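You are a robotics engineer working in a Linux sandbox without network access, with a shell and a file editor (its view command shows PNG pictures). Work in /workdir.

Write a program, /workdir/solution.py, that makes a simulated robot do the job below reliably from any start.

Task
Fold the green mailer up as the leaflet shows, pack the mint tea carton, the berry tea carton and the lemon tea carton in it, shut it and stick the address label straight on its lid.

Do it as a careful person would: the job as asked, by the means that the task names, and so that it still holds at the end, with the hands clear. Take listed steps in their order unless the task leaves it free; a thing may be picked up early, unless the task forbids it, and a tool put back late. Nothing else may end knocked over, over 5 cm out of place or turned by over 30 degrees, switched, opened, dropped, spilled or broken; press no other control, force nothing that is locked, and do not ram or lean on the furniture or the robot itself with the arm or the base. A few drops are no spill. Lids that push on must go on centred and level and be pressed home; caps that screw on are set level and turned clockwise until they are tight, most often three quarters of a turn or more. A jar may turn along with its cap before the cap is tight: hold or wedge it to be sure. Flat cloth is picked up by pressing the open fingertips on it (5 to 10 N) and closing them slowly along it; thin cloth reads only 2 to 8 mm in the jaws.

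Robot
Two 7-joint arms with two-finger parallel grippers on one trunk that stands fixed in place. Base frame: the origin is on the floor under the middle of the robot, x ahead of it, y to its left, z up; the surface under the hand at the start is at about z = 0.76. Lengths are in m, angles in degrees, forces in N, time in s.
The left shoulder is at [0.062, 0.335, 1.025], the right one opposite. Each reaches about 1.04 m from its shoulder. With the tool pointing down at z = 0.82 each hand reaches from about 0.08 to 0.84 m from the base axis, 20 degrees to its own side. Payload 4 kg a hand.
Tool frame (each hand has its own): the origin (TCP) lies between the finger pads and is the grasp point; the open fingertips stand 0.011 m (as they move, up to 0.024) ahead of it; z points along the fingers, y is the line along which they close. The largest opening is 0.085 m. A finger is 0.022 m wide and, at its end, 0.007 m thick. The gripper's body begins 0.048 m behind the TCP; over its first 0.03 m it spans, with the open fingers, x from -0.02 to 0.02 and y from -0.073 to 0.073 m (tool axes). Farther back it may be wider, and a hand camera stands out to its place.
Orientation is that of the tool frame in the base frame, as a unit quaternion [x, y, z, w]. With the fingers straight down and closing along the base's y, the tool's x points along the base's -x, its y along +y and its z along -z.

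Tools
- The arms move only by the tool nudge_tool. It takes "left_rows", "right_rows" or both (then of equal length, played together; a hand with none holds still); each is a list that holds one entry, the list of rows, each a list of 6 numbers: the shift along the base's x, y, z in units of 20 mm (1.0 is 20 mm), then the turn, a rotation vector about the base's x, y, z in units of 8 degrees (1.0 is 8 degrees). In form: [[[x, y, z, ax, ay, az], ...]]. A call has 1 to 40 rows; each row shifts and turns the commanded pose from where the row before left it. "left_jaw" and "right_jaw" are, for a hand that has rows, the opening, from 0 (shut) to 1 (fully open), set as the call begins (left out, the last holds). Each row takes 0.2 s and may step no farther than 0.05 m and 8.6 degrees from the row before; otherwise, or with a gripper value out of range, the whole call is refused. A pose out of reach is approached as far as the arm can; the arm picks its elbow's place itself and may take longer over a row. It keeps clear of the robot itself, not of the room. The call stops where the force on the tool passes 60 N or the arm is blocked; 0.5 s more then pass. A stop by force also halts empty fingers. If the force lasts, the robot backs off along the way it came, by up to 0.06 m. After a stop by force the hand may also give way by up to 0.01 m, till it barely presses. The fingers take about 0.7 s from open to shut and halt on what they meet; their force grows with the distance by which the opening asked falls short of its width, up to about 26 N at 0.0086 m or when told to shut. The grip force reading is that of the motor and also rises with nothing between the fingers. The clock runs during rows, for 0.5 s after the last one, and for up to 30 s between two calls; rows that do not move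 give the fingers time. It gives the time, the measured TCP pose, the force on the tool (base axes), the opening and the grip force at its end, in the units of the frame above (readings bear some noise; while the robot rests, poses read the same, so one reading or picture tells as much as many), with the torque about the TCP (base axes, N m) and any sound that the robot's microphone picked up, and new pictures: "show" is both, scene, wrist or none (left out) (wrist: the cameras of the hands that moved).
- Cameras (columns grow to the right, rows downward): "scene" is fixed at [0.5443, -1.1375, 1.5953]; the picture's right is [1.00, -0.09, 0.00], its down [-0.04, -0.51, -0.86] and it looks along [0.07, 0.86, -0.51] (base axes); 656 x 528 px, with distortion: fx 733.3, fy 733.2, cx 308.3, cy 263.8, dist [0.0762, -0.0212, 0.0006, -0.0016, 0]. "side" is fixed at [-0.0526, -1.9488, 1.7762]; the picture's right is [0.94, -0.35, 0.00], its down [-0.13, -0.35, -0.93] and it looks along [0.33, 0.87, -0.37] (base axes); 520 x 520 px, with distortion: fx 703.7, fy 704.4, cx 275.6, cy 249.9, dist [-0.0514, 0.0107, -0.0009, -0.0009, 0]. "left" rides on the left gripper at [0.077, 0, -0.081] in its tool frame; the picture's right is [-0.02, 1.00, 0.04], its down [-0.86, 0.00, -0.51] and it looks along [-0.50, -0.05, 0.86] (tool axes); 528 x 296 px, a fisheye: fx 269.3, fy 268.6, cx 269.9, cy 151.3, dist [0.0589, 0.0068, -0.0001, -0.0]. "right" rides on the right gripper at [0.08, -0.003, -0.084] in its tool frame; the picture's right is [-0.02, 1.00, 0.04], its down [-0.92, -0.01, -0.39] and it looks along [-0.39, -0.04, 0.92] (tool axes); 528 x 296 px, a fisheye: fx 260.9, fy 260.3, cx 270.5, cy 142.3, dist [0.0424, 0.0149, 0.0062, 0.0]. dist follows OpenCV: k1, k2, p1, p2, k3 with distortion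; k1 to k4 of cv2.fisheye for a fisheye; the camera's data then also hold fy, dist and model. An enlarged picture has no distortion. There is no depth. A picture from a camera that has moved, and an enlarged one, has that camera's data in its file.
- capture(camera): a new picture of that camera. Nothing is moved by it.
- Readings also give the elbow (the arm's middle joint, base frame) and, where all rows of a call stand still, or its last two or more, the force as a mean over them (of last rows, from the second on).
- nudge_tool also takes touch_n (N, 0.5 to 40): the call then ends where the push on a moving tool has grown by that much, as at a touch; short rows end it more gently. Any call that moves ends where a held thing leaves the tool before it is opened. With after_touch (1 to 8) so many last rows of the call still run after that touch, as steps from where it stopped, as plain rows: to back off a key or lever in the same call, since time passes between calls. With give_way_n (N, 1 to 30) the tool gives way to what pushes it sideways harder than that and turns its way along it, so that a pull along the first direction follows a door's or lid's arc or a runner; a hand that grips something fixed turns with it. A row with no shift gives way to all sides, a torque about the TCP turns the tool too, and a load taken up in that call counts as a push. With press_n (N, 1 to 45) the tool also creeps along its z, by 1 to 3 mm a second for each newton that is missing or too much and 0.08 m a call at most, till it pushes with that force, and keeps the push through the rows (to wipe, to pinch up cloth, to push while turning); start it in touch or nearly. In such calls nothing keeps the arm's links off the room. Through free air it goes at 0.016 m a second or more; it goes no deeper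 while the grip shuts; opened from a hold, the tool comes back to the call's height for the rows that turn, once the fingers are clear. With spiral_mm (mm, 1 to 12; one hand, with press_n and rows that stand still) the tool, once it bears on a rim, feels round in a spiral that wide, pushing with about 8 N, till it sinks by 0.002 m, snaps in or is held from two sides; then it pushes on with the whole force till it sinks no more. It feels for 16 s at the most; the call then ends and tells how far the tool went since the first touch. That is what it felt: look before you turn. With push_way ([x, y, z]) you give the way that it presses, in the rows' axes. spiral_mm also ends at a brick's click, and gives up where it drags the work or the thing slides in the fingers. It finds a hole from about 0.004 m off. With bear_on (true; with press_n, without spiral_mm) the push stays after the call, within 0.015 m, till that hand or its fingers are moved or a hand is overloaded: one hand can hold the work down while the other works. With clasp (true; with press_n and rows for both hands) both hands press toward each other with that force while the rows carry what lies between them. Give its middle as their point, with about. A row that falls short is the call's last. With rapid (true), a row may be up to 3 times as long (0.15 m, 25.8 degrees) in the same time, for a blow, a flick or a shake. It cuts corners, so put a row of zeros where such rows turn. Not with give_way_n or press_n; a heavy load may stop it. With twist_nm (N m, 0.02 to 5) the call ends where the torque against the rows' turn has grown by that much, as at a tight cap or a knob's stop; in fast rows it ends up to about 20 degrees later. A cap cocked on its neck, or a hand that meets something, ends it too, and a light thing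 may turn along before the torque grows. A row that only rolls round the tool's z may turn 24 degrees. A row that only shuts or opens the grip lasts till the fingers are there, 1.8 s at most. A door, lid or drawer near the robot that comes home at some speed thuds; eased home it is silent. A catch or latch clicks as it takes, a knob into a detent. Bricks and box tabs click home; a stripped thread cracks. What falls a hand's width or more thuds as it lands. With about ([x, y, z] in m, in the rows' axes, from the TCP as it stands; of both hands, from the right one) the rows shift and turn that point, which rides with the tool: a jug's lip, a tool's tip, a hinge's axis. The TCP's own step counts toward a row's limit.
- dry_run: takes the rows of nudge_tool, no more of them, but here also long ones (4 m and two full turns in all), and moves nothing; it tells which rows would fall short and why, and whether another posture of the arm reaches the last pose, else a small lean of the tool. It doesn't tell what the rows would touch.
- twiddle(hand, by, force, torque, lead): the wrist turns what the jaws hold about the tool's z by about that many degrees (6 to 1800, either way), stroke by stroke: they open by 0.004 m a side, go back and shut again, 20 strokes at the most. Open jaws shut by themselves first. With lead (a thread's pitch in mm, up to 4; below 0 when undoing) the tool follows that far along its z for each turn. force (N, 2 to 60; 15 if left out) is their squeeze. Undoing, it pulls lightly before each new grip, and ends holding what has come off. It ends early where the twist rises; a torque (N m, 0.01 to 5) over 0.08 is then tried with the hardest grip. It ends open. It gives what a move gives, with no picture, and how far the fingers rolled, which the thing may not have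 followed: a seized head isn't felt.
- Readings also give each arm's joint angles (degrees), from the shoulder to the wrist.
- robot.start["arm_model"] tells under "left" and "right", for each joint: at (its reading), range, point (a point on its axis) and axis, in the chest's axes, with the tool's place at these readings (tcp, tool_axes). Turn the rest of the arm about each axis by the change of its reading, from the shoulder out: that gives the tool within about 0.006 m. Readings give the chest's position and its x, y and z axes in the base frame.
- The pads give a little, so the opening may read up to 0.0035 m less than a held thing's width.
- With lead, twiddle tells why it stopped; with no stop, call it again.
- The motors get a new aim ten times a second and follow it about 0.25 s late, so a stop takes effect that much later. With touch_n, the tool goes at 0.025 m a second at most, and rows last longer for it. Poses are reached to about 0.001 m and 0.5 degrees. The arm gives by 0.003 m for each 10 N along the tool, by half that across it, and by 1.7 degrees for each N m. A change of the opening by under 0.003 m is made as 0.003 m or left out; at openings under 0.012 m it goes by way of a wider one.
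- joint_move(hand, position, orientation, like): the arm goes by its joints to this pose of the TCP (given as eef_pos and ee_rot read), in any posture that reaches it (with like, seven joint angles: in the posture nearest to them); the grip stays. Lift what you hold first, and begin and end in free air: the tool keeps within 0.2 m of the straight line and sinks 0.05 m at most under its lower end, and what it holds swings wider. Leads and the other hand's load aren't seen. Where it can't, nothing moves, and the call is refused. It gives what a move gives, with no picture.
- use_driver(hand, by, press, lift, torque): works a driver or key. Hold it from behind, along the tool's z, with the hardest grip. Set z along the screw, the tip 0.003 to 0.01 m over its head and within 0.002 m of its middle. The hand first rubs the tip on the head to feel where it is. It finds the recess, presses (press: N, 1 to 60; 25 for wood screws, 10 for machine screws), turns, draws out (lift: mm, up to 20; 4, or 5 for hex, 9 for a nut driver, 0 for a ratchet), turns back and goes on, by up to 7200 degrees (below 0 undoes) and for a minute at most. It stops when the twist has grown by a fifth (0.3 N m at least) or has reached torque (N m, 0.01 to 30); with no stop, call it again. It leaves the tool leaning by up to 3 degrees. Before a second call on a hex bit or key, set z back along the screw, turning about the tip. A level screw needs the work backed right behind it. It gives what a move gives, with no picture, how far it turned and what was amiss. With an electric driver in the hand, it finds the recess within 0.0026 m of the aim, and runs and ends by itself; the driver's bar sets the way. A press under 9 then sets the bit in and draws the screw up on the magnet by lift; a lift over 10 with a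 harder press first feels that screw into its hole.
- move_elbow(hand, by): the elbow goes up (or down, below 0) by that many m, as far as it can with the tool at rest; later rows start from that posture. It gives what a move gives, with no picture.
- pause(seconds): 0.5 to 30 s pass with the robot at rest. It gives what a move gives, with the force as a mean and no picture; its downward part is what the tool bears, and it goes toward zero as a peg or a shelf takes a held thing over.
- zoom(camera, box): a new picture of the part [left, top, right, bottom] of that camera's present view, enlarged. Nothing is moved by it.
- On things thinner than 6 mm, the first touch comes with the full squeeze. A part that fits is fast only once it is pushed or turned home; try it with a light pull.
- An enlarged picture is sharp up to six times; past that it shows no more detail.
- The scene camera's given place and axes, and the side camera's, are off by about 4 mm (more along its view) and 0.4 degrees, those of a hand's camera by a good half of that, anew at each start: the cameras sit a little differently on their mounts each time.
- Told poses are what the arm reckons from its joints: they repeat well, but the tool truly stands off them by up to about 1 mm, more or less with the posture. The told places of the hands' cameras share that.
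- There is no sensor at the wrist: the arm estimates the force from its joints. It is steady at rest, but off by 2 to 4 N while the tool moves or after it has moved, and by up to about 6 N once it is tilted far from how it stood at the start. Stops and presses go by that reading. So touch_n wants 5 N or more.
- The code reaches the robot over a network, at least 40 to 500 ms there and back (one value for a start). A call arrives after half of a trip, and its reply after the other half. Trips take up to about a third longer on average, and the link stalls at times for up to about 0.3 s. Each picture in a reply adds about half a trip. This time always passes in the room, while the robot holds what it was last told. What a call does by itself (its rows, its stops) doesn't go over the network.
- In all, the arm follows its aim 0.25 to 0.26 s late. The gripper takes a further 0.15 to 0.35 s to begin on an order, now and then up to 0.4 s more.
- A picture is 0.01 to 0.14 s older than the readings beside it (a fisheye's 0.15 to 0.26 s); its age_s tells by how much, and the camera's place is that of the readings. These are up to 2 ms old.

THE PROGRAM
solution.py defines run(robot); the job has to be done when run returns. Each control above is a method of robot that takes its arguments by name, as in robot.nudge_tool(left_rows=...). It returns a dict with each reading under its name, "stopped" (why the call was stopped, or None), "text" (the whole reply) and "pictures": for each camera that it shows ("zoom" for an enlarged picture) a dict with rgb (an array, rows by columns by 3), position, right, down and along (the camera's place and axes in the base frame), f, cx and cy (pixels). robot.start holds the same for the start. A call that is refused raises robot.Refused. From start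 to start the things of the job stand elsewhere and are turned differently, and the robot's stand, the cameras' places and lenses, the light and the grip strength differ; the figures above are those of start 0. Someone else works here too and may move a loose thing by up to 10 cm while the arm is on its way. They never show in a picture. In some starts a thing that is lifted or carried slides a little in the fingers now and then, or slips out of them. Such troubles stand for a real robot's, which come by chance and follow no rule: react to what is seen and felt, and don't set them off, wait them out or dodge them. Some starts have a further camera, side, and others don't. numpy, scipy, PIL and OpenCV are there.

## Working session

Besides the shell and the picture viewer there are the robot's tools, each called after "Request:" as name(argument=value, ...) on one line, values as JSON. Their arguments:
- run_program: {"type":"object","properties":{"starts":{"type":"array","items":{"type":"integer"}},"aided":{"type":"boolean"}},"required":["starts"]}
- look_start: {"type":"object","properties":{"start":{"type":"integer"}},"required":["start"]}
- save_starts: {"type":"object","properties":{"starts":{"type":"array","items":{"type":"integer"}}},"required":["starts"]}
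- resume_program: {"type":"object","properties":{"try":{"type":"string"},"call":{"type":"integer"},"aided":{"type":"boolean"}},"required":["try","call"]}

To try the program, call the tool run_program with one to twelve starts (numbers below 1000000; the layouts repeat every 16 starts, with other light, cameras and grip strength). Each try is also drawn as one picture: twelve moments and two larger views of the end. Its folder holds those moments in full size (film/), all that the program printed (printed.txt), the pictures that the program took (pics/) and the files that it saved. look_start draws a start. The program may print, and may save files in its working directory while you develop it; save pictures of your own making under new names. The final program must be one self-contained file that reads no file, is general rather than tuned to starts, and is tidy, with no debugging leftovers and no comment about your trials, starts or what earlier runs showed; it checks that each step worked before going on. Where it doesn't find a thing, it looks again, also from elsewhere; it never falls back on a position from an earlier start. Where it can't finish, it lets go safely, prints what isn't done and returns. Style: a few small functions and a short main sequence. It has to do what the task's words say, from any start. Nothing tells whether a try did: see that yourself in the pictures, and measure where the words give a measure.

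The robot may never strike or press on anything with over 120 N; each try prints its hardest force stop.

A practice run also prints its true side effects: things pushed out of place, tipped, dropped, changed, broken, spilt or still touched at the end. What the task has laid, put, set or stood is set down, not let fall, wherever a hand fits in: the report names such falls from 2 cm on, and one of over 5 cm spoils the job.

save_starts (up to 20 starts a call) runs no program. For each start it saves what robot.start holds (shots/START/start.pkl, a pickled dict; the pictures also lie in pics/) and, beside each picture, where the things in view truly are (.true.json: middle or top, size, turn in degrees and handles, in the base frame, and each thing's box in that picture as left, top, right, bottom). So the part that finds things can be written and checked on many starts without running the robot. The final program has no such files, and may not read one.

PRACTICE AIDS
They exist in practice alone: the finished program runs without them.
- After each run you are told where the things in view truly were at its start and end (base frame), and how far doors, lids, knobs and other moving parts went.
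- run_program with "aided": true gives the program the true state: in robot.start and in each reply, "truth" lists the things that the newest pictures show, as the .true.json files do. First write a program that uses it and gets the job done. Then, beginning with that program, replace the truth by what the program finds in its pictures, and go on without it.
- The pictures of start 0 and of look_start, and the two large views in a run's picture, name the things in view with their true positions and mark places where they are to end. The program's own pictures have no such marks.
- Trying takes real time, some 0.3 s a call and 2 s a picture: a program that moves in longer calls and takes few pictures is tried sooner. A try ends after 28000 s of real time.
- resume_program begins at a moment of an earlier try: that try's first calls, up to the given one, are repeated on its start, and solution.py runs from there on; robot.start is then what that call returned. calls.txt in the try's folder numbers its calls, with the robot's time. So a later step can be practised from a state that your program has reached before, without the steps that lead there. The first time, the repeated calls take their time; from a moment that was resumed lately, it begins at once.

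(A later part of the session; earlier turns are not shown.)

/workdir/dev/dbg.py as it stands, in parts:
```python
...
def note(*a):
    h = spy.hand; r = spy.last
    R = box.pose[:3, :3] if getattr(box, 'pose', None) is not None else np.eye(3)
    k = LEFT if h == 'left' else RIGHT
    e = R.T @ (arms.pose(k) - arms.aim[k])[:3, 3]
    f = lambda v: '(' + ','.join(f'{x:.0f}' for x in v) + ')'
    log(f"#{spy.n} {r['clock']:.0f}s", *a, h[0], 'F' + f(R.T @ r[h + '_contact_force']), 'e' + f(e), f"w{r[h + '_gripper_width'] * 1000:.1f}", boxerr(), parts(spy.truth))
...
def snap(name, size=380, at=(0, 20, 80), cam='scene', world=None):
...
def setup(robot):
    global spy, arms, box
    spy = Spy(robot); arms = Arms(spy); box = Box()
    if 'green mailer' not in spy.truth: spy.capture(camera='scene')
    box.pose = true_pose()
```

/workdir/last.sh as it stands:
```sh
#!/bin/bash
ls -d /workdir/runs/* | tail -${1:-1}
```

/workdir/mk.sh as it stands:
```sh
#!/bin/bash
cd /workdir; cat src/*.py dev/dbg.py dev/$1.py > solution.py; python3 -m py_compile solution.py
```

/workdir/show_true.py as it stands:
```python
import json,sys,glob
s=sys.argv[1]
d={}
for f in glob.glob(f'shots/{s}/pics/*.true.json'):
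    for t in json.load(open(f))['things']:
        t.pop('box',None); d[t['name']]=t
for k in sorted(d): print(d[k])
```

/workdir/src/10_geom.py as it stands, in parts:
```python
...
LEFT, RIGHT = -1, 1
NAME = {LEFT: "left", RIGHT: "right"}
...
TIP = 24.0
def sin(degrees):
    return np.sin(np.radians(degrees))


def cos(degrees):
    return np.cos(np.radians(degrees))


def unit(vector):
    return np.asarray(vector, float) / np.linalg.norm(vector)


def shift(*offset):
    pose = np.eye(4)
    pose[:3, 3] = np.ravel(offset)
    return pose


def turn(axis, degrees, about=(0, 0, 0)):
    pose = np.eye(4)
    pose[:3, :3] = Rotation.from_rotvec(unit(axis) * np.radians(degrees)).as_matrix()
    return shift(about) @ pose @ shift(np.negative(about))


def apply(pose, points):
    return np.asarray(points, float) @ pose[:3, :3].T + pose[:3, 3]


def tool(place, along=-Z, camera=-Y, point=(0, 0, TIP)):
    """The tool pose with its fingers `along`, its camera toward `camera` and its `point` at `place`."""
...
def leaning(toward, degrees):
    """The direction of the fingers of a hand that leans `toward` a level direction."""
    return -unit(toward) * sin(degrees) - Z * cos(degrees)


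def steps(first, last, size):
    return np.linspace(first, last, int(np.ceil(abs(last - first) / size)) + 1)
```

```bash
cd /workdir && cat src/10_geom.py src/20_arms.py src/50_fold.py dev/dbg.py dev/x1.py dev/cam.py
```

```text
import cv2
import numpy as np
from scipy.spatial.transform import Rotation

LEFT, RIGHT = -1, 1
NAME = {LEFT: "left", RIGHT: "right"}
X, Y, Z = np.eye(3)
TIP = 24.0


def sin(degrees):
    return np.sin(np.radians(degrees))


def cos(degrees):
    return np.cos(np.radians(degrees))


def unit(vector):
    return np.asarray(vector, float) / np.linalg.norm(vector)


def shift(*offset):
    pose = np.eye(4)
    pose[:3, 3] = np.ravel(offset)
    return pose


def turn(axis, degrees, about=(0, 0, 0)):
    pose = np.eye(4)
    pose[:3, :3] = Rotation.from_rotvec(unit(axis) * np.radians(degrees)).as_matrix()
    return shift(about) @ pose @ shift(np.negative(about))


def apply(pose, points):
    return np.asarray(points, float) @ pose[:3, :3].T + pose[:3, 3]


def tool(place, along=-Z, camera=-Y, point=(0, 0, TIP)):
    """The tool pose with its fingers `along`, its camera toward `camera` and its `point` at `place`."""
    z = unit(along)
    x = unit(camera - z * np.dot(camera, z))
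    pose = np.eye(4)
    pose[:3, :3] = np.column_stack([x, np.cross(z, x), z])
    return shift(place) @ pose @ shift(np.negative(point))


def leaning(toward, degrees):
    """The direction of the fingers of a hand that leans `toward` a level direction."""
    return -unit(toward) * sin(degrees) - Z * cos(degrees)


def steps(first, last, size):
    return np.linspace(first, last, int(np.ceil(abs(last - first) / size)) + 1)


class Unfinished(Exception):
    """A step that could not be done."""


class Arms:
    """Both arms, moved along lists of tool poses."""

    def __init__(self, robot):
        self.robot = robot
        self.reading = robot.start
        self.aim = {hand: self.pose(hand) for hand in NAME}

    def pose(self, hand):
        pose = shift(np.multiply(self.reading[NAME[hand] + "_eef_pos"], 1000))
        pose[:3, :3] = Rotation.from_quat(self.reading[NAME[hand] + "_ee_rot"]).as_matrix()
        return pose

    def force(self, hand):
        return np.array(self.reading[NAME[hand] + "_contact_force"])

    def opening(self, hand):
        return self.reading[NAME[hand] + "_gripper_width"] * 1000

    def rows(self, paths, stride):
        rows, here = {hand: [] for hand in paths}, dict(self.aim)
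        for index in range(max(map(len, paths.values()))):
            legs = {}
            for hand, path in paths.items():
                goal = path[min(index, len(path) - 1)]
                spin = Rotation.from_matrix(goal[:3, :3] @ here[hand][:3, :3].T).as_rotvec(degrees=True)
                legs[hand] = np.r_[(goal[:3, 3] - here[hand][:3, 3]) / 20, spin / 8]
                here[hand] = goal
            length = max(max(np.linalg.norm(leg[:3]) * 20 / stride, np.linalg.norm(leg[3:])) for leg in legs.values())
            count = max(1, int(np.ceil(length - 1e-6)))
            for hand, leg in legs.items():
                rows[hand] += [(leg / count).tolist()] * count
        return rows

    def move_both(self, paths, stride=35, jaw=None, **options):
        """Follows the paths together; returns why the motion stopped early, or None."""
        rows = self.rows(paths, stride)
        for first in range(0, len(next(iter(rows.values()))), 40):
            orders = {NAME[hand] + "_rows": [rows[hand][first:first + 40]] for hand in rows}
            if jaw is not None and first == 0:
                orders.update({NAME[hand] + "_jaw": float(min(jaw / 85, 1)) for hand in rows})
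            self.reading = self.robot.nudge_tool(**orders, **options)
            if self.reading["stopped"]:
                break
        lost = self.reading["stopped"] or "press_n" in options
        self.aim.update({hand: self.pose(hand) if lost else path[-1] for hand, path in paths.items()})
        return self.reading["stopped"]

    def move(self, hand, path, **options):
        return self.move_both({hand: list(path)}, **options)

    def grip(self, hand, opening):
        self.move(hand, [self.aim[hand]], jaw=opening)
        return self.opening(hand)

    def wait(self, seconds):
        self.reading = self.robot.pause(seconds=seconds)


def go(hand, path, **options):
    return arms.move(hand, [box.pose @ pose for pose in path], **options)


def where(hand, point):
    return apply(np.linalg.inv(box.pose) @ arms.pose(hand), point)


def local(hand):
    return np.linalg.inv(box.pose) @ arms.aim[hand]


def hold_down(hand, u, v, toward, tilt, force=35):
    camera = np.cross(unit(toward), Z) * hand
    pose = tool((u, v, 6), leaning(toward, tilt), camera, (0, -6.5 * hand, TIP))
    go(hand, [pose @ shift(0, 0, -60)] * 2 + [pose], jaw=0)
    shoulder = unit([62 - arms.aim[hand][0, 3], -335 * hand - arms.aim[hand][1, 3], 0])
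    arms.move(hand, [arms.aim[hand]] * 8, press_n=force, push_way=unit(0.35 * shoulder - Z).tolist(), bear_on=True)


def lift_edge(hand, hinge, outward, edge, normal, camera, lean, angle, overlap=5.5):
    """Lifts a flat panel by friction on its cut edge."""
    axis = np.cross(outward, Z)
    upright = turn(camera, lean) @ tool((0, 0, 0), -Z, camera)
    corner = (-11 * np.sign(np.dot(camera, normal)), -6.5 * np.sign(np.round(upright[2, 1], 3)), TIP)
    at = lambda place: tool(place, upright[:3, 2], camera, corner)
    start = np.array(edge, float) + 7 * normal
    go(hand, [at(start + 60 * Z)] * 2 + [at(start + 6 * Z)] * 2, jaw=0)
    go(hand, [at(start - 2.5 * Z)], stride=1, touch_n=6)
    start[2] = where(hand, corner)[2] + 0.5
    go(hand, [at(start - normal)] * 2)
    go(hand, [at(start - 18 * normal)], stride=1, touch_n=6)
    touch = where(hand, corner)
    touch[2] = start[2]
    note('touch', touch - edge)
    radius = np.dot(touch - hinge, outward)
    arc = [at(apply(turn(axis, a, hinge), touch - outward * overlap * (1 - 0.4 * sin(a))))
           for a in steps(0, angle, np.degrees(1.2 / radius))]
    for i in range(0, len(arc), 20):
        go(hand, arc[i:i + 20]); note('lift')
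    arms.wait(2); note('held')
    away = apply(turn(axis, angle), outward)
    go(hand, [shift(25 * away) @ arc[-1]]); note('let go')


def raise_back_wall(hand):
    hinge = np.array([0, 54, 1.5])
    hold_down(-hand, 0, -35, (-hand * 0.6, -1, 0), 45)
    normal = unit([hand * sin(20), cos(20), 0])
    lift_edge(hand, hinge, Y, (hand * 94, 214.7, 0), normal, -normal, -20 * hand, 55)
    snap('lifted')


def fold_back_wall(hand, start=32):
    hinge = np.array([0, 54, 1.5])
    flat = tool((hand * 85, 190, 1.5), (-hand * sin(70), -cos(70), 0), Y)
    at = lambda a: turn(X, a, hinge) @ flat
    go(hand, [shift(0, 0, 60) @ at(start) @ shift(0, 0, -70), at(start) @ shift(0, 0, -70)], jaw=85); note('beside'); snap('beside')
    go(hand, [at(start)]); note('around')
    arms.grip(hand, 0); note('gripped'); snap('gripped')
    go(hand, [at(a) for a in steps(start, 90, 5)]); note('90')
    go(hand, [at(a) for a in steps(90, 132, 5)]); note('over'); snap('over')
    arms.wait(6); note('held')
    go(hand, [at(a) for a in steps(132, 76, 7)]); note('back')
    arms.grip(hand, 50)
    go(hand, [at(76) @ shift(0, 0, -80)]); note('free'); snap('free')


def raise_front_wall(hand):
    hinge = np.array([0, -54, 1.5])
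    hold_down(-hand, -hand * 30, 18, (-hand, -0.15, 0), 42)
    lift_edge(hand, hinge, -Y, (hand * 25, -121.5, 0), -Y, -Y, 0, 55)
    at = lambda a, r=50: tool(apply(turn(-X, a, hinge), (hand * 30, -54 - r, 0)), leaning(-Y, np.interp(a, [20, 60], [35, 48])), -Y, (-11, 0, TIP))
    go(hand, [at(45, 92), at(15, 82)] + [at(a) for a in steps(22, 130, 8)]); note('over'); snap('fover')
    arms.wait(6)
    go(hand, [at(a) for a in steps(130, 65, 10)] + [at(65, 110)]); note('free')


def fold_ear(hand, end):
    """end: -1 for the front wall's ear, +1 for the back wall's."""
    hinge = np.array([hand * 84.8, end * 60, 0])
    at = lambda u, v, z=28: tool((hand * u, end * v, z), leaning((hand, 0, 0), 50), -Y)
    path = [(165, 82), (122, 82), (122, 60), (118, 42), (106, 26), (88, 20), (65, 20), (48, 26), (40, 38), (40, 44)]
    go(hand, [at(175, 82, 60)] + [at(*path[0])] * 2, jaw=0)
    for p in path[1:]:
        go(hand, [at(*p)], stride=10); note(p)
    snap(f'ear{hand}{end}')
    arms.wait(6)
    go(hand, [at(45, 15), at(100, 0), at(165, 0)], stride=15); note('free')


import pickle, time
from PIL import Image
np.set_printoptions(precision=1, suppress=True, linewidth=200)
LOG = open('log.txt', 'w')
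SHORT = {'front wall': 'F', 'back wall': 'B', 'lid': 'lid', 'tuck flap': 'tuck'}
for _s in ('left', 'right'):
    for _a, _b in (('front ear', 'fe'), ('back ear', 'be'), ('outer wall', 'o'), ('wall top', 't'), ('inner wall', 'i'), ('lid wing', 'w')):
        SHORT[_s + ' ' + _a] = _s[0].upper() + _b
class Spy:
    def __init__(s, robot):
        s.r = robot; s.start = robot.start; s.Refused = robot.Refused; s.n = 0; s.last = robot.start; s.hand = 'right'
        s.truth = {t['name']: t for t in robot.start.get('truth', [])}; s.cams = dict(robot.start.get('pictures') or {})
    def __getattr__(s, name):
        def call(**kw):
            r = getattr(s.r, name)(**kw); s.n += 1
            if 'truth' in r: s.truth = {t['name']: t for t in r['truth']}
            if 'clock' in r: s.last = r
            for h in ('left', 'right'):
                if h + '_rows' in kw: s.hand = h
            if name not in ('zoom', 'capture'):
                extra = [l[:150] for l in r['text'].split('\n') if not l.startswith(('left_', 'right_', 'left j', 'right j', 'chest', 'clock')) and 'as much as was asked' not in l]
                if extra: log('   !', s.n, name, extra)
            return r
        return call
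def log(*a): print(*a, file=LOG, flush=True)
def parts(d):
    return ' '.join(f"{SHORT.get(k[13:], k)}={t['now']:.0f}" for k, t in sorted(d.items()) if 'now' in t and abs(t['now']) > 1.5)
def boxerr():
    m = spy.truth.get('green mailer')
    if not m or getattr(box, 'pose', None) is None: return ''
    p = apply(np.linalg.inv(box.pose), np.multiply(m['centre'], 1000))
    return f"box({p[0]:.0f},{p[1]:.0f},{p[2]:.0f},{(m['yaw'] - np.degrees(np.arctan2(box.pose[1, 0], box.pose[0, 0])) + 180) % 360 - 180:.0f},t{m['tilt']})"
def note(*a):
    h = spy.hand; r = spy.last
    R = box.pose[:3, :3] if getattr(box, 'pose', None) is not None else np.eye(3)
    k = LEFT if h == 'left' else RIGHT
    e = R.T @ (arms.pose(k) - arms.aim[k])[:3, 3]
    f = lambda v: '(' + ','.join(f'{x:.0f}' for x in v) + ')'
    log(f"#{spy.n} {r['clock']:.0f}s", *a, h[0], 'F' + f(R.T @ r[h + '_contact_force']), 'e' + f(e), f"w{r[h + '_gripper_width'] * 1000:.1f}", boxerr(), parts(spy.truth))
def keep(name, p):
    Image.fromarray(p['rgb']).save(name + '.png'); pickle.dump((p, {k: v for k, v in spy.last.items() if k != 'pictures'}, spy.truth), open(name + '.pkl', 'wb'))
def snap(name, size=380, at=(0, 20, 80), cam='scene', world=None):
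    pic = spy.cams.get(cam) or spy.capture(camera=cam)['pictures'][cam]
    spy.cams[cam] = pic
    P = (apply(box.pose, at) if world is None else np.asarray(world)) / 1000; d = P - pic['position']; z = d @ pic['along']
    c = np.array([pic['cx'] + pic['f'] * (d @ pic['right']) / z, pic['cy'] + pic['f'] * (d @ pic['down']) / z]); h = size / 2000 * pic['f'] / z
    H, W = pic['rgb'].shape[:2]; hw = h * W / H
    r = spy.zoom(camera=cam, box=[int(max(0, c[0] - hw)), int(max(0, c[1] - h)), int(min(W, c[0] + hw)), int(min(H, c[1] + h))])
    im = r['pictures']['zoom']['rgb'].copy(); cv2.putText(im, f'{spy.n} {name}', (5, 25), 0, 0.9, (255, 0, 0), 2)
    Image.fromarray(im).save(f's{spy.n:03d}_{name}.png')
    allparts()
def allparts(cams=('left', 'right', 'scene')):
    d = {}
    for c in cams:
        spy.capture(camera=c); d.update(spy.truth)
    log('      all:', parts(d))
class Box: pose = None
def true_pose():
    m = spy.truth['green mailer']
    ax = [t['axis'] for k, t in spy.truth.items() if k.endswith('right outer wall')]
    return shift(m['centre'][0] * 1000, m['centre'][1] * 1000, m['foot_top_z'][0] * 1000) @ turn(Z, m['yaw'])
def setup(robot):
    global spy, arms, box
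    spy = Spy(robot); arms = Arms(spy); box = Box()
    if 'green mailer' not in spy.truth: spy.capture(camera='scene')
    box.pose = true_pose()
def run(robot):
    setup(robot)
    arms.wait(0.5); log([l for l in spy.last['text'].split('\n') if 'allow' in l])
    raise_back_wall(RIGHT)
    fold_back_wall(RIGHT)
import numpy as np, cv2
def project(pic, pts):
    pts=np.asarray(pts,float)
    d=pts-np.asarray(pic['position'])
    x,y,z=d@np.asarray(pic['right']),d@np.asarray(pic['down']),d@np.asarray(pic['along'])
    k=pic.get('dist'); model=pic.get('model')
    if model=='fisheye':
        r=np.hypot(x,y)+1e-12; t=np.arctan2(r,z)
        s=t*(1+k[0]*t**2+k[1]*t**4+k[2]*t**6+k[3]*t**8)/r
        a,b=x*s,y*s
    else:
        z=np.maximum(z,1e-6); a,b=x/z,y/z
        if k is not None and len(k):
            r2=a*a+b*b; g=1+k[0]*r2+k[1]*r2**2+k[4]*r2**3
            a,b=a*g+2*k[2]*a*b+k[3]*(r2+2*a*a), b*g+k[2]*(r2+2*b*b)+2*k[3]*a*b
    return np.stack([pic['f']*a+pic['cx'],pic.get('fy',pic['f'])*b+pic['cy']],-1)
def rect(pic,o,eu,ev,ur,vr,res):
    us=np.arange(ur[0],ur[1],res); vs=np.arange(vr[1],vr[0],-res)
    U,V=np.meshgrid(us,vs)
    P=np.asarray(o)+U[...,None]*np.asarray(eu)+V[...,None]*np.asarray(ev)
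    px=project(pic,P).astype(np.float32)
    return cv2.remap(pic['rgb'],px[...,0],px[...,1],cv2.INTER_CUBIC)
def grid(im,ur,vr,res,step=0.01,lab=0.02):
    im=im.copy(); ov=im.copy()
    for u in np.arange(np.ceil(ur[0]/step),ur[1]/step)*step:
        x=int(round((u-ur[0])/res)); cv2.line(ov,(x,0),(x,im.shape[0]),(255,255,255),1)
    for v in np.arange(np.ceil(vr[0]/step),vr[1]/step)*step:
        y=int(round((vr[1]-v)/res)); cv2.line(ov,(0,y),(im.shape[1],y),(255,255,255),1)
    im=cv2.addWeighted(im,.75,ov,.25,0)
    for u in np.arange(np.ceil(ur[0]/lab),ur[1]/lab)*lab:
        x=int(round((u-ur[0])/res)); cv2.putText(im,str(int(round(u*1000))),(x-8,12),0,.4,(255,0,0),1)
    for v in np.arange(np.ceil(vr[0]/lab),vr[1]/lab)*lab:
        y=int(round((vr[1]-v)/res)); cv2.putText(im,str(int(round(v*1000))),(0,y+4),0,.4,(255,0,0),1)
    return im
```

View /workdir/start0/pics/000_scene.png

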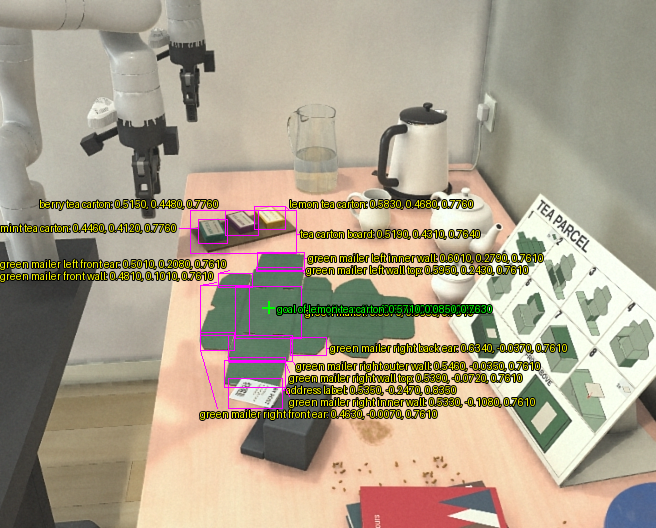

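```bash
cd /workdir && python3 show_true.py 4; ls pics runs; cat $(./last.sh)/log.txt; cat $(./last.sh)/calls.txt | head -30
```

```text
{'name': 'address label', 'centre': [0.482, -0.356, 0.843], 'size': [0.05, 0.07, 0.0], 'yaw': -75.0, 'tilt': 0, 'foot_top_z': [0.842, 0.843]}
{'name': 'berry tea carton', 'centre': [0.533, 0.317, 0.784], 'size': [0.075, 0.045, 0.018], 'yaw': 121.0, 'tilt': 0, 'foot_top_z': [0.775, 0.793]}
{'name': 'green mailer', 'centre': [0.508, -0.015, 0.769], 'size': [0.176, 0.108, 0.003], 'yaw': -87.0, 'tilt': 0, 'foot_top_z': [0.767, 0.77]}
{'name': 'green mailer front wall', 'centre': [0.421, -0.019, 0.769], 'moves': 'turns', 'axis': [-0.05, 1.0, 0.0], 'pivot': [0.454, -0.017, 0.769], 'now': 0.0, 'shut_open': [90.0, 0.0]}
{'name': 'green mailer inside', 'top': [0.512, -0.014, 0.77], 'size': [0.132, 0.081], 'yaw': -87.0}
{'name': 'green mailer left inner wall', 'centre': [0.499, 0.182, 0.769], 'handles': [[0.498, 0.208, 0.769]], 'moves': 'turns', 'axis': [1.0, 0.05, 0.0], 'pivot': [0.501, 0.148, 0.769], 'now': 0.0, 'shut_open': [90.0, 0.0]}
{'name': 'green mailer left outer wall', 'centre': [0.503, 0.108, 0.769], 'moves': 'turns', 'axis': [1.0, 0.05, 0.0], 'pivot': [0.504, 0.074, 0.769], 'now': -0.0, 'shut_open': [90.0, 0.0]}
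{'name': 'green mailer left wall top', 'centre': [0.501, 0.145, 0.769], 'moves': 'turns', 'axis': [1.0, 0.05, 0.0], 'pivot': [0.501, 0.142, 0.769], 'now': 0.0, 'shut_open': [90.0, 0.0]}
{'name': 'green mailer right back ear', 'centre': [0.6, -0.119, 0.769], 'handles': [[0.597, -0.138, 0.769]], 'moves': 'turns', 'axis': [-1.0, -0.05, 0.0], 'pivot': [0.601, -0.095, 0.769], 'now': 0.0, 'shut_open': [90.0, 0.0]}
{'name': 'green mailer right front ear', 'centre': [0.427, -0.127, 0.769], 'handles': [[0.431, -0.145, 0.769]], 'moves': 'turns', 'axis': [-1.0, -0.05, 0.0], 'pivot': [0.424, -0.103, 0.769], 'now': -0.0, 'shut_open': [90.0, 0.0]}
{'name': 'green mailer right inner wall', 'centre': [0.517, -0.211, 0.769], 'handles': [[0.518, -0.237, 0.769]], 'moves': 'turns', 'axis': [-1.0, -0.05, 0.0], 'pivot': [0.516, -0.178, 0.769], 'now': 0.0, 'shut_open': [90.0, 0.0]}
{'name': 'green mailer right outer wall', 'centre': [0.514, -0.137, 0.769], 'moves': 'turns', 'axis': [-1.0, -0.05, 0.0], 'pivot': [0.512, -0.103, 0.769], 'now': -0.0, 'shut_open': [90.0, 0.0]}
{'name': 'green mailer right wall top', 'centre': [0.516, -0.174, 0.769], 'moves': 'turns', 'axis': [-1.0, -0.05, 0.0], 'pivot': [0.515, -0.171, 0.769], 'now': 0.0, 'shut_open': [90.0, 0.0]}
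{'name': 'lemon tea carton', 'centre': [0.619, 0.327, 0.784], 'size': [0.075, 0.045, 0.018], 'yaw': 86.0, 'tilt': 0, 'foot_top_z': [0.775, 0.793]}
{'name': 'mint tea carton', 'centre': [0.686, 0.309, 0.784], 'size': [0.075, 0.045, 0.018], 'yaw': -83.0, 'tilt': 0, 'foot_top_z': [0.775, 0.793]}
{'name': 'tea carton board', 'centre': [0.606, 0.322, 0.771], 'size': [0.106, 0.237, 0.008], 'yaw': 88.0, 'tilt': 0, 'foot_top_z': [0.767, 0.775]}
pics:
a.png
b.png
m0.png
m1.png
m2.png
m3.png

runs:
002_start3
003_start3
004_start0
005_start0
006_start0
007_start0
008_start0
009_start0
010_start0
011_start0
012_start0
013_start4
[]
#7 19s touch [ 0.9 -0.4  0.5] r F(-1,2,-0) e(0,0,0) w0.0 box(0,0,2,0,t0) 
#8 24s lift r F(-2,0,-1) e(-1,0,-1) w0.0 box(0,0,2,-1,t0) 
#9 29s lift r F(-2,3,-2) e(-0,-0,-3) w0.0 box(0,0,2,-1,t0) 
#10 34s lift r F(-2,1,-2) e(-1,-0,-2) w0.0 box(0,0,2,-1,t0) 
#11 39s lift r F(-2,1,-1) e(-2,0,-2) w0.0 box(0,0,2,-1,t0) 
#12 44s lift r F(-2,1,-2) e(-3,0,-2) w0.0 box(0,0,2,-1,t0) 
#13 49s lift r F(-1,1,-1) e(-3,-0,-2) w0.0 box(0,0,2,-1,t0) 
#14 52s lift r F(-3,1,-1) e(-3,-0,-2) w0.0 box(0,0,2,-1,t0) 
#15 55s held r F(-3,1,-1) e(-3,-0,-2) w0.0 box(0,0,2,-1,t0) 
#16 56s let go r F(-1,1,-1) e(-4,0,-3) w0.0 box(0,0,2,-1,t0) 
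      all: 
   ! 21 nudge_tool ['right hand out of reach, approached as far as the arm can: row 6 (row 6: joint 4 at its end (1 is at the shoulder); short by 0.005 m and 7.0 degrees)']
#21 60s beside r F(-3,1,-2) e(-54,-20,75) w84.8 box(0,0,2,-1,t0) 
      all: 
#26 64s around r F(-3,2,-1) e(-55,-21,74) w84.8 box(0,0,2,-1,t0) 
#27 67s gripped r F(-1,2,-1) e(-55,-21,74) w0.0 box(0,0,2,-1,t0) 
      all: 
#32 73s 90 r F(-3,1,-2) e(-55,-21,74) w0.0 box(0,0,2,-1,t0) 
   ! 33 nudge_tool ['right hand out of reach, approached as far as the arm can: row 6 (row 6: joint 4 at its end (1 is at the shoulder); short by 0.007 m and 3.0 degrees)']
#33 75s over r F(-5,3,0) e(-56,25,102) w0.0 box(0,0,2,-1,t0) 
      all: 
#38 84s held r F(-5,2,-0) e(-56,25,102) w0.0 box(0,0,2,-1,t0) 
#39 88s back r F(-3,2,-2) e(-55,26,103) w0.0 box(0,0,2,-1,t0) 
#41 91s free r F(-4,2,-1) e(-54,25,102) w50.4 box(0,0,2,-1,t0) 
      all: 
1 1.2 s pause
2 5.2 s nudge_tool
3 7.6 s nudge_tool
4 11.5 s nudge_tool
5 14.2 s nudge_tool
6 15.6 s nudge_tool
7 18.9 s nudge_tool
8 24.5 s nudge_tool
9 29.4 s nudge_tool
10 34.2 s nudge_tool
11 39.1 s nudge_tool
12 44.0 s nudge_tool
13 48.9 s nudge_tool
14 51.8 s nudge_tool
15 54.7 s pause
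16 55.9 s nudge_tool
17 56.3 s zoom
18 57.0 s capture
19 57.6 s capture
20 58.1 s capture
21 60.5 s nudge_tool
22 60.9 s zoom
23 61.6 s capture
24 62.2 s capture
25 62.8 s capture
26 64.4 s nudge_tool
27 66.7 s nudge_tool
28 67.1 s zoom
29 67.9 s capture
30 68.4 s capture
```

```bash
cd /workdir && python3 -c "
import pickle
s=pickle.load(open('shots/4/start.pkl','rb'))
print(s.keys())
for h in ('left','right'):
    m=s['arm_model'][h]
    print(h, m if not isinstance(m,dict) else {k:(v if k!='joints' else None) for k,v in m.items()})
    for j in m.get('joints',[]): print(j)
"; cat dev/e3.py; cat runs/011_start0/log.txt | cut -c1-160 | tail -30
```

```text
dict_keys(['stopped', 'text', 'clock', 'left_eef_pos', 'left_ee_rot', 'left_contact_force', 'left_torque', 'left_gripper_width', 'left_grasp_force', 'left_joint angles', 'left_elbow', 'right_eef_pos', 'right_ee_rot', 'right_contact_force', 'right_torque', 'right_gripper_width', 'right_grasp_force', 'right_joint angles', 'right_elbow', 'chest position', 'chest axes', 'pictures', 'arm_model'])
left {'at': [-20.84, 20.23, -41.85, 86.36, 13.69, 78.49, 158.28], 'range': [[-175.0, 175.0], [-126.0, 126.0], [-175.0, 175.0], [2.0, 145.0], [-175.0, 175.0], [-117.0, 117.0], [-175.0, 175.0]], 'point': [[0.06, 0.33, -0.1284], [0.0581, 0.335, 0.0], [0.1238, 0.3669, 0.1974], [0.1897, 0.3869, 0.3963], [0.3772, 0.3047, 0.3566], [0.4735, 0.2657, 0.3357], [0.4738, 0.2656, 0.1682]], 'axis': [[0.0, 0.0, -1.0], [-0.3557, 0.9346, 0.0], [0.3231, 0.123, 0.9383], [0.3201, 0.9189, -0.2306], [0.9093, -0.3663, -0.1975], [0.374, 0.9274, 0.0014], [0.0025, 0.0005, -1.0]], 'slides': [False, False, False, False, False, False, False], 'tcp': [0.4742, 0.2657, 0.0262], 'tool_axes': [[-1.0, 0.0043, -0.0025], [0.0042, 1.0, 0.0005], [0.0025, 0.0005, -1.0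]]}
right {'at': [6.38, 20.66, -31.3, 84.57, 10.89, 77.73, 141.68], 'range': [[-175.0, 175.0], [-126.0, 126.0], [-175.0, 175.0], [2.0, 145.0], [-175.0, 175.0], [-117.0, 117.0], [-175.0, 175.0]], 'point': [[0.06, -0.33, -0.1284], [0.0606, -0.3353, 0.0], [0.1351, -0.3334, 0.1968], [0.2052, -0.3201, 0.3949], [0.3613, -0.1887, 0.3519], [0.4424, -0.1243, 0.3295], [0.4425, -0.1243, 0.1621]], 'axis': [[0.0, 0.0, 1.0], [-0.1112, 0.9938, 0.0], [-0.3507, -0.0392, -0.9357], [-0.5781, 0.7951, 0.1833], [-0.7666, -0.6062, 0.2115], [-0.6205, 0.7842, -0.0013], [-0.0017, 0.0004, 1.0]], 'slides': [False, False, False, False, False, False, False], 'tcp': [0.4428, -0.1243, 0.02], 'tool_axes': [[-1.0, -0.0005, -0.0017], [-0.0005, 1.0, -0.0004], [0.0017, -0.0004, -1.0]]}
def run(robot):
    b=Bot(robot); b.cams=robot.start['pictures']
    M=Fr([0.567,0.086,0.760],-100)
    RL=frame([sd(35),0,-cd(35)],[0,-1,0]); RR=frame([0,0,-1],[0,-1,0])
    b.move(left=[M.pose([-20,35,120],RL),M.pose([-20,35,9],RL)],right=[M.pose([30,-137,120],RR),M.pose([30,-137,10],RR)],jaw=dict(left=0,right=0)); state(b,M)
    w=unit([0.062-0.6,0.335-0.1,0])*0.35+[0,0,-1]
    b.move(left=[b.cmd['left']]*8,press_n=35,push_way=list(map(float,unit(w))),bear_on=True); state(b,M)
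    angles(b,'a',('left',))
    def now():
        d={t['name']:t for t in b.last['truth']}
        return d.get('green mailer front wall',{}).get('now'),d.get('green mailer right front ear',{}).get('now'),M.l(d['green mailer']['centre']).round(0)
    R,tip=RR,(-11,0,24)
    b.move(right=[M.pose([30,-130,6],R,tip)])
    b.move(right=[M.pose([30,-130,-5],R,tip)],touch_n=6,step=0.001); state(b,M)
    T=lambda:M.l(b.pose('right')[0])+M.R.T@b.pose('right')[1]@tip
    def L(tag): log('   ',tag,b.last['clock'],T().round(1),(M.R.T@b.force('right')).round(1),now())
    z=T()[2]+0.5
    b.move(right=[M.pose([30,-129,z],R,tip)]*2)
    b.move(right=[M.pose([30,-112,z],R,tip)],touch_n=6,step=0.001)
    v=T()[1]
    def arc(a,r,tilt=0):
        return M.pose([30,v+67.5-r*cd(a)-1.5*sd(a),z+r*sd(a)],rot([1,0,0],tilt)@R,tip)
    b.move(right=[arc(0,62)]+[arc(a,62) for a in range(0,9)]); L(8)
    for a0 in (8,14,20,26,32,38):
        b.move(right=[arc(a,62) for a in range(a0+1,a0+7,1)]); L(a0+6)
    if now()[0]<12: return
    TT=lambda a:max(45,(a-90)*0.8)
    b.move(right=[arc(44,75),arc(10,80,45)]); L('free')
    a0=10
    for top in (60,90,120,140,160):
        b.move(right=[arc(a,50,TT(a)) for a in range(a0,top+1,5)]); L(('top',top))
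        for a0 in range(top-15,max(19,top-76),-15):
            b.move(right=[arc(a0,50,TT(a0))]); L(a0)
        b.last=robot.pause(seconds=5); L('wait')
        b.last=robot.pause(seconds=30); L('wait')
    75 76.8 [ 29.6 -68.4  49.9] [-0.5 -0.1 -1.1] (73.8, -0.0, array([0., 0., 1.]))
    60 78.4 [ 29.9 -79.2  44.6] [0.6 0.2 0.6] (60.0, -0.0, array([0., 0., 1.]))
    45 79.2 [ 29.1 -88.9  37. ] [-1.3  1.2  0.6] (46.0, -0.0, array([0., 0., 1.]))
    30 80.1 [ 29.5 -96.3  26.2] [-0.9  1.   0.2] (41.9, -0.0, array([0., 0., 1.]))
    wait 85.7 [ 29.6 -96.3  26.4] [-0.8  0.8  0.2] (41.9, -0.0, array([0., 0., 1.]))
    wait 116.4 [ 29.6 -96.3  26.4] [-1.   0.8  0.1] (41.9, -0.0, array([0., 0., 1.]))
    ('top', 120) 120.8 [ 28.9 -30.   46. ] [ 1.9 -3.   2.2] (119.2, -0.0, array([0., 0., 1.]))
    105 121.7 [ 28.6 -41.5  49.8] [ 0.1 -0.1 -0.9] (105.0, -0.0, array([0., 0., 1.]))
    90 122.5 [ 29.6 -54.4  50.9] [-1.2  0.7 -0.9] (90.1, -0.0, array([0., 0., 1.]))
    75 123.3 [ 28.8 -67.3  49.9] [0.2 0.4 0.7] (75.3, -0.0, array([0., 0., 1.]))
    60 124.2 [ 29.  -78.6  44.2] [-0.3  0.6  0.3] (60.7, -0.0, array([0., 0., 1.]))
    45 125.0 [ 29.3 -88.9  36.7] [-1.3  2.2 -0.5] (58.9, -0.0, array([0., 0., 1.]))
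    wait 130.7 [ 29.  -88.9  36.5] [-1.   2.9 -0.2] (58.9, -0.0, array([0., 0., 1.]))
    wait 161.3 [ 29.  -88.9  36.5] [-1.   2.8 -0.1] (58.9, -0.0, array([0., 0., 1.]))
    ('top', 140) 166.0 [ 28.8 -18.5  37.1] [-1.4 -7.9  9.2] (136.3, -2.7, array([0., 0., 1.]))
    125 166.8 [ 29.7 -25.1  42.2] [0.2 0.4 0.2] (126.3, -1.1, array([0., 0., 1.]))
    110 167.7 [ 29.3 -37.4  48.6] [0.4 0.9 1.2] (110.2, -1.1, array([0., 0., 1.]))
    95 168.5 [ 29.2 -49.6  50.8] [-1.3  0.8 -0.8] (95.8, -1.1, array([0., 0., 1.]))
    80 169.3 [ 29.3 -62.4  50.5] [-1.1  0.8  0.1] (81.0, -1.1, array([0., 0., 1.]))
    65 170.2 [ 29.9 -74.2  46.7] [-0.9  0.9  1.2] (69.5, -1.1, array([0., 0., 1.]))
    wait 175.8 [ 29.2 -74.6  46.9] [-0.8  1.2  0.4] (69.3, -1.1, array([0., 0., 1.]))
    wait 206.4 [ 29.1 -74.6  46.9] [-1.   1.5  0.5] (69.3, -1.1, array([0., 0., 1.]))
    ('top', 160) 211.1 [ 28.1 -17.   35.1] [  7.6 -26.   34.3] (148.9, -30.5, array([-0.,  1.,  1.]))
    145 212.1 [ 28.3 -13.7  32.8] [-0.9 -5.3  6.3] (148.4, -39.8, array([-0.,  1.,  1.]))
    130 213.0 [ 28.9 -20.8  39.9] [-1.7  0.8  0.3] (131.5, -20.9, array([-0.,  1.,  1.]))
    115 213.8 [ 29.2 -33.4  46.8] [-1.4  0.4  0.2] (114.6, -20.9, array([-0.,  1.,  1.]))
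    100 214.7 [ 29.2 -45.3  50.3] [-0.2  2.1  0.3] (100.2, -20.9, array([-0.,  1.,  1.]))
    85 215.7 [ 28.8 -58.5  51. ] [-0.3  0.8  0.8] (84.7, -20.9, array([-0.,  1.,  1.]))
    wait 221.4 [ 28.8 -58.2  50.8] [-0.7  0.7  0.5] (84.9, -20.9, array([-0.,  1.,  1.]))
    wait 252.1 [ 28.9 -58.2  50.8] [-0.4  0.7  0.6] (84.9, -20.9, array([-0.,  1.,  1.]))
```

```bash
cd /workdir
cat > dev/lay.py <<'E'
import json,glob,numpy as np,cv2
def rect(c,s,yaw):
    a=np.radians(yaw);R=np.array([[np.cos(a),-np.sin(a)],[np.sin(a),np.cos(a)]])
    return np.array([[-1,-1],[1,-1],[1,1],[-1,1]])*np.array(s[:2])/2@R.T+c[:2]
half=[(0,-121.5),(135,-115),(135,-56),(229,-50),(229,50),(135,56),(135,110),(80,122),(136,169),(136,200),(76,222),(72,290),(0,290)]
out=np.array(half+[(-u,v) for u,v in half[::-1]])/1000
ims=[]
for n in range(16):
    T={}
    for f in glob.glob(f'shots/{n}/pics/*.true.json'):
        d=json.load(open(f)); d=d if isinstance(d,list) else d.get('things',d)
        for t in d: T[t['name']]=t
    im=np.full((260,380,3),255,np.uint8); P=lambda p:np.int32(np.stack([190-p[:,1]*300,260-(p[:,0]-0.2)*300],1))
    for x in (0.3,0.5,0.7,0.9): cv2.line(im,(0,int(260-(x-.2)*300)),(380,int(260-(x-.2)*300)),(220,220,220))
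    cv2.line(im,(190,0),(190,260),(220,220,220))
    for k,t in T.items():
        if k=='green mailer':
            a=np.radians(t['yaw']);R=np.array([[np.cos(a),-np.sin(a)],[np.sin(a),np.cos(a)]])
            cv2.polylines(im,[P(out@R.T+t['centre'][:2])],True,(0,140,0))
        if 'size' in t and 'centre' in t and 'yaw' in t: cv2.polylines(im,[P(rect(np.array(t['centre']),t['size'],t['yaw']))],True,(0,0,0))
    cv2.putText(im,str(n),(3,15),0,.5,(0,0,255)); cv2.rectangle(im,(0,0),(379,259),(0,0,0)); ims.append(im)
    if n==0: print([k for k in T if 'mailer' not in k])
cv2.imwrite('pics/a.png',np.vstack([np.hstack(ims[i:i+4]) for i in range(0,16,4)]))
E
python3 dev/lay.py
```

```text
['mint tea carton', 'berry tea carton', 'lemon tea carton', 'address label', 'tea carton board']
```

View /workdir/pics/a.png

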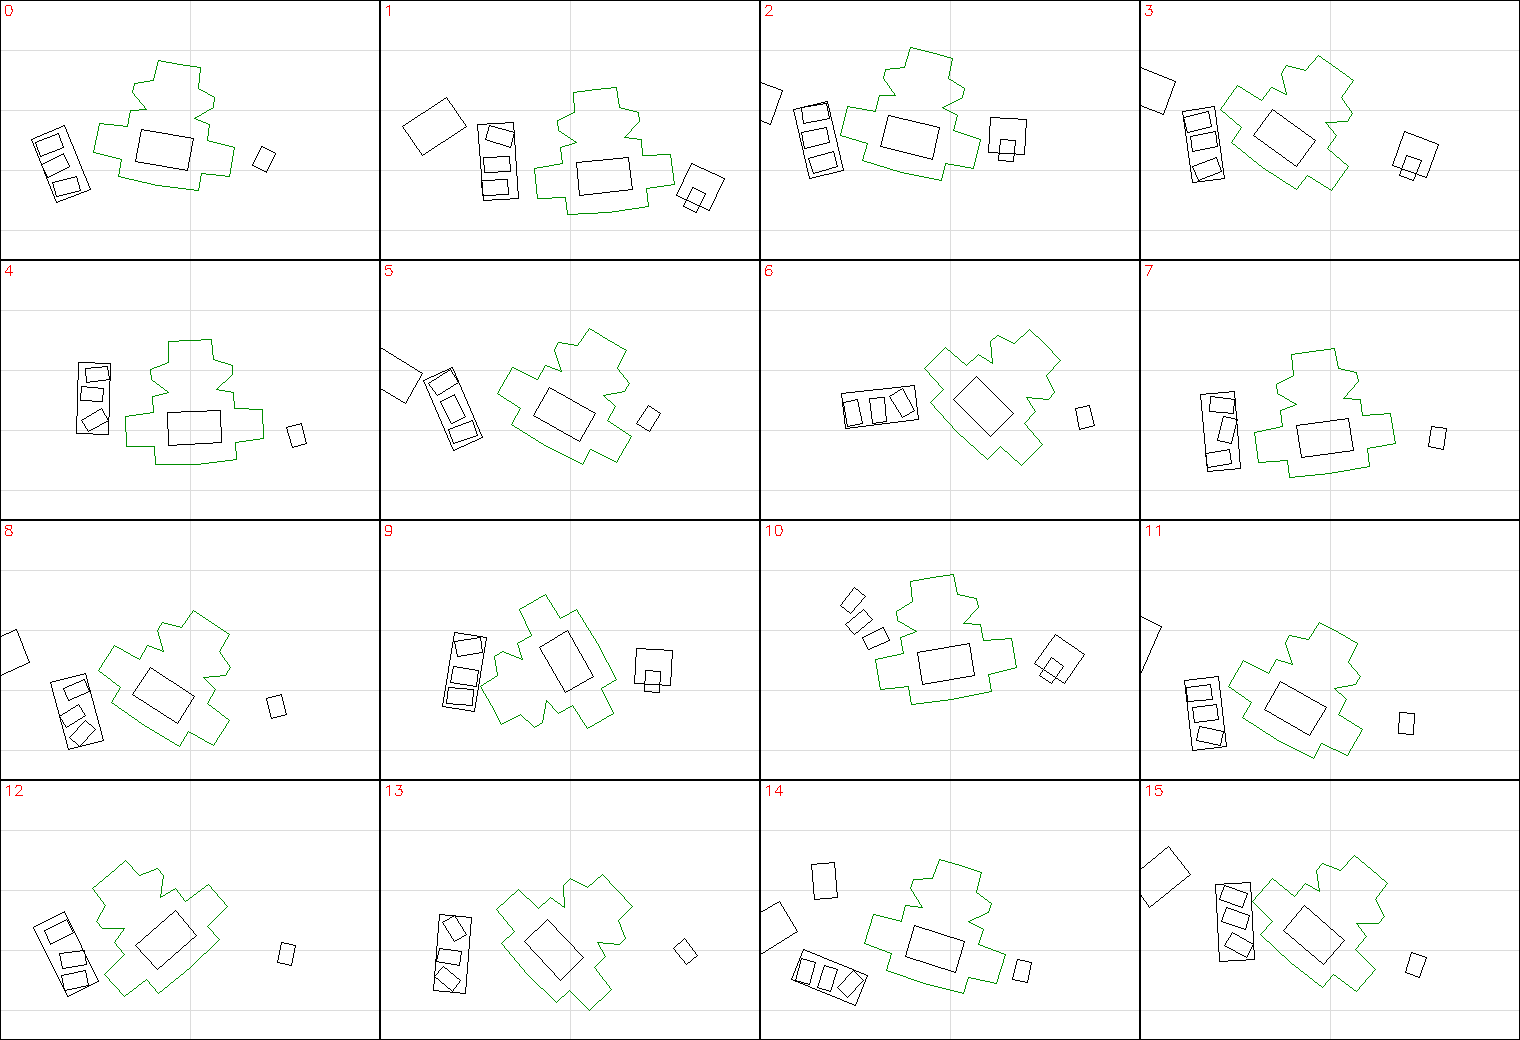

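```bash
cd /workdir
cat > src/20_arms.py <<'E'


class Unfinished(Exception):
    """A step that could not be done."""


DOWN = Rotation.from_matrix(tool((0, 0, 0), camera=X)[:3, :3])


def lean_and_heading(pose, hand):
    """Splits a tool's turn into its lean and the heading of its camera, taken within the range of the wrist."""
    axis = np.cross(-Z, pose[:3, 2])
    lean = axis / (np.linalg.norm(axis) + 1e-9) * np.arccos(np.clip(-pose[2, 2], -1, 1))
    x, y, _ = Rotation.from_rotvec(-lean).apply(pose[:3, 0])
    middle = 35 * hand
    return np.r_[lean, np.radians((np.degrees(np.arctan2(y, x)) - middle + 180) % 360 - 180 + middle)]


class Arms:
    """Both arms, moved along lists of tool poses."""

    def __init__(self, robot):
        self.robot = robot
        self.reading = robot.start
        self.aim = {hand: self.pose(hand) for hand in NAME}

    def pose(self, hand):
        pose = shift(np.multiply(self.reading[NAME[hand] + "_eef_pos"], 1000))
        pose[:3, :3] = Rotation.from_quat(self.reading[NAME[hand] + "_ee_rot"]).as_matrix()
        return pose

    def force(self, hand):
        return np.array(self.reading[NAME[hand] + "_contact_force"])

    def opening(self, hand):
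        return self.reading[NAME[hand] + "_gripper_width"] * 1000

    def rows(self, paths, stride):
        rows, here = {hand: [] for hand in paths}, dict(self.aim)
        for index in range(max(map(len, paths.values()))):
            legs = {}
            for hand, path in paths.items():
                goal = path[min(index, len(path) - 1)]
                spin = Rotation.from_matrix(goal[:3, :3] @ here[hand][:3, :3].T).as_rotvec(degrees=True)
                legs[hand] = np.r_[(goal[:3, 3] - here[hand][:3, 3]) / 20, spin / 8]
                here[hand] = goal
            length = max(max(np.linalg.norm(leg[:3]) * 20 / stride, np.linalg.norm(leg[3:])) for leg in legs.values())
            count = max(1, int(np.ceil(length - 1e-6)))
            for hand, leg in legs.items():
                rows[hand] += [(leg / count).tolist()] * count
        return rows

    def move_both(self, paths, stride=30, jaw=None, loaded=False, **options):
        """Follows the paths together; returns why the motion stopped early, or None.

        The rows start from the measured pose, or from the last aim where the hand is `loaded` on purpose."""
        if not loaded:
            self.aim.update({hand: self.pose(hand) for hand in paths})
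        rows = self.rows(paths, stride)
        for first in range(0, len(next(iter(rows.values()))), 40):
            orders = {NAME[hand] + "_rows": [rows[hand][first:first + 40]] for hand in rows}
            if jaw is not None and first == 0:
                orders.update({NAME[hand] + "_jaw": float(min(jaw / 85, 1)) for hand in rows})
            self.reading = self.robot.nudge_tool(**orders, **options)
            if "out of reach" in self.reading["text"]:
                raise Unfinished("a hand could not reach its place")
            if self.reading["stopped"]:
                break
        lost = self.reading["stopped"] or "press_n" in options
        self.aim.update({hand: self.pose(hand) if lost else path[-1] for hand, path in paths.items()})
        return self.reading["stopped"]

    def move(self, hand, path, **options):
        return self.move_both({hand: list(path)}, **options)

    def route(self, hand, goal, height):
        """The way to a pose: up to `height`, across while the wrist turns within its range, and down."""
        start = self.pose(hand)
        ends = np.array([np.r_[lean_and_heading(pose, hand), pose[:2, 3], max(pose[2, 3], height)] for pose in (start, goal)])
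        count = max(np.linalg.norm(np.diff(ends[:, :4], axis=0)) / 0.13, np.linalg.norm(np.diff(ends[:, 4:], axis=0)) / 30)
        path = []
        for state in np.linspace(*ends, int(count) + 2):
            path.append(shift(state[4:]))
            path[-1][:3, :3] = (Rotation.from_rotvec(state[:3]) * Rotation.from_rotvec(state[3] * Z) * DOWN).as_matrix()
        return path + [goal]

    def grip(self, hand, opening):
        self.move(hand, [self.aim[hand]], jaw=opening, loaded=True)
        return self.opening(hand)

    def wait(self, seconds):
        self.reading = self.robot.pause(seconds=seconds)
E
cat > src/50_fold.py <<'E'


FRONT, BACK = np.array([0, -54, 1.5]), np.array([0, 54, 1.5])
LID = np.array([0, 122, 1.5])


def go(hand, path, **options):
    return arms.move(hand, [box.pose @ pose for pose in path], **options)


def travel(hand, pose, height=130, **options):
    return arms.move(hand, arms.route(hand, box.pose @ pose, box.pose[2, 3] + height), **options)


def local(hand):
    return np.linalg.inv(box.pose) @ arms.pose(hand)


def back_off(hand, distance=60, **options):
    arms.move(hand, [arms.pose(hand) @ shift(0, 0, -distance)], **options)


def hold_down(hand, u, v, force=35):
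    pose = tool((u, v, 6), leaning((hand, 0, 0), 28), Y, (0, 6.5 * hand, TIP))
    travel(hand, pose @ shift(0, 0, -30), jaw=0)
    go(hand, [pose])
    shoulder = unit([62 - arms.aim[hand][0, 3], -335 * hand - arms.aim[hand][1, 3], 0])
    arms.move(hand, [arms.pose(hand)] * 8, press_n=force, push_way=unit(0.35 * shoulder - Z).tolist(), bear_on=True)


def lift_front_edge(hand):
    """Lifts the flat front wall a little, by the friction of a fingertip on its cut edge."""
    corner = (0, 6.5 * hand, TIP)
    at = lambda place: tool(place, -Z, -hand * X, corner)
    start = np.array([hand * 25, -128.5, 0])
    travel(hand, at(start + 7 * Z), jaw=0)
    go(hand, [at(start - 5 * Z)], stride=1, touch_n=6)
    start[2] = apply(local(hand), corner)[2] + 0.5
    go(hand, [at(start + Y)] * 2)
    go(hand, [at(start + 18 * Y)], stride=1, touch_n=6)
    start[1] = apply(local(hand), corner)[1] + 5.5
    note('touch', start)
    go(hand, [at(start)] + [at(apply(turn(-X, a, FRONT), start)) for a in range(45)], loaded=True)
    note('lifted')
    go(hand, [shift(0, -28, 8) @ local(hand)])
    note('let go')


def push_front_wall(hand, top=140):
    def at(angle, radius=52):
        place = apply(turn(-X, angle, FRONT), (hand * 25, -54 - radius, 0))
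        return tool(place, leaning(-Y, np.interp(angle, [40, 110], [45, 15])), -hand * X, (0, 6.5 * hand, TIP))
    go(hand, [at(14, 100)] + [at(a, r) for a, r in ((13, 80), (18, 62))] + [at(a) for a in steps(30, 120, 10)], stride=10); note('120')
    go(hand, [at(a) for a in steps(122, top + 8, 2)], touch_n=15); note('over')
    arms.wait(8); note('held')
    go(hand, [at(a) for a in steps(125, 55, 10)] + [at(55, 95)]); note('free')


def front_grip(hand, angle=85):
    flat = tool((hand * 28, -54 - 38, 1.5), (-hand * sin(30), cos(30), 0), -hand * X)
    return turn(-X, angle, FRONT) @ flat


def take_front_wall(hand):
    travel(hand, front_grip(hand) @ shift(0, 0, -55), jaw=45)
    go(hand, [front_grip(hand)], stride=15)
    arms.grip(hand, 0); note('front held')


def lid_grip(hand, wall, lid):
    flat = tool((hand * 70, 185, 1.5), -hand * X, Y)
    return turn(X, wall, BACK) @ turn(X, lid, LID) @ flat


def fold_back_wall(hand):
    pitch = lambda a: turn(X, a, FRONT)
    go(-hand, [pitch(a) @ front_grip(-hand) for a in steps(0, 20, 4)]); note('pitched')
    go(-hand, [pitch(a) @ front_grip(-hand) for a in steps(20, 38, 4)]); note('pitched'); snap('pitched', 450)
    go(-hand, [pitch(a) @ front_grip(-hand) for a in steps(38, 0, 4)]); note('down')
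    arms.grip(-hand, 45); note('open')
E
cat > dev/x1.py <<'E'
def run(robot):
    setup(robot)
    hold_down(LEFT, 0, 35); note('hold')
    lift_front_edge(RIGHT)
    push_front_wall(RIGHT); snap('front')
    back_off(LEFT, 150); go(LEFT, [shift(-200, -50, 50) @ local(LEFT)])
    take_front_wall(RIGHT)
    fold_back_wall(LEFT)
    hold_down(LEFT, -40, 35)
    for a in (70, 55, 40):
        arms.grip(RIGHT, 0)
        go(RIGHT, [front_grip(RIGHT, b) for b in steps(80, a, 5)]); arms.wait(5); note('unfold')
        go(RIGHT, [front_grip(RIGHT, b) for b in steps(a, 75, 5)]); arms.grip(RIGHT, 60); note('rest')
E
./mk.sh x1
```

```text
(no output)
```

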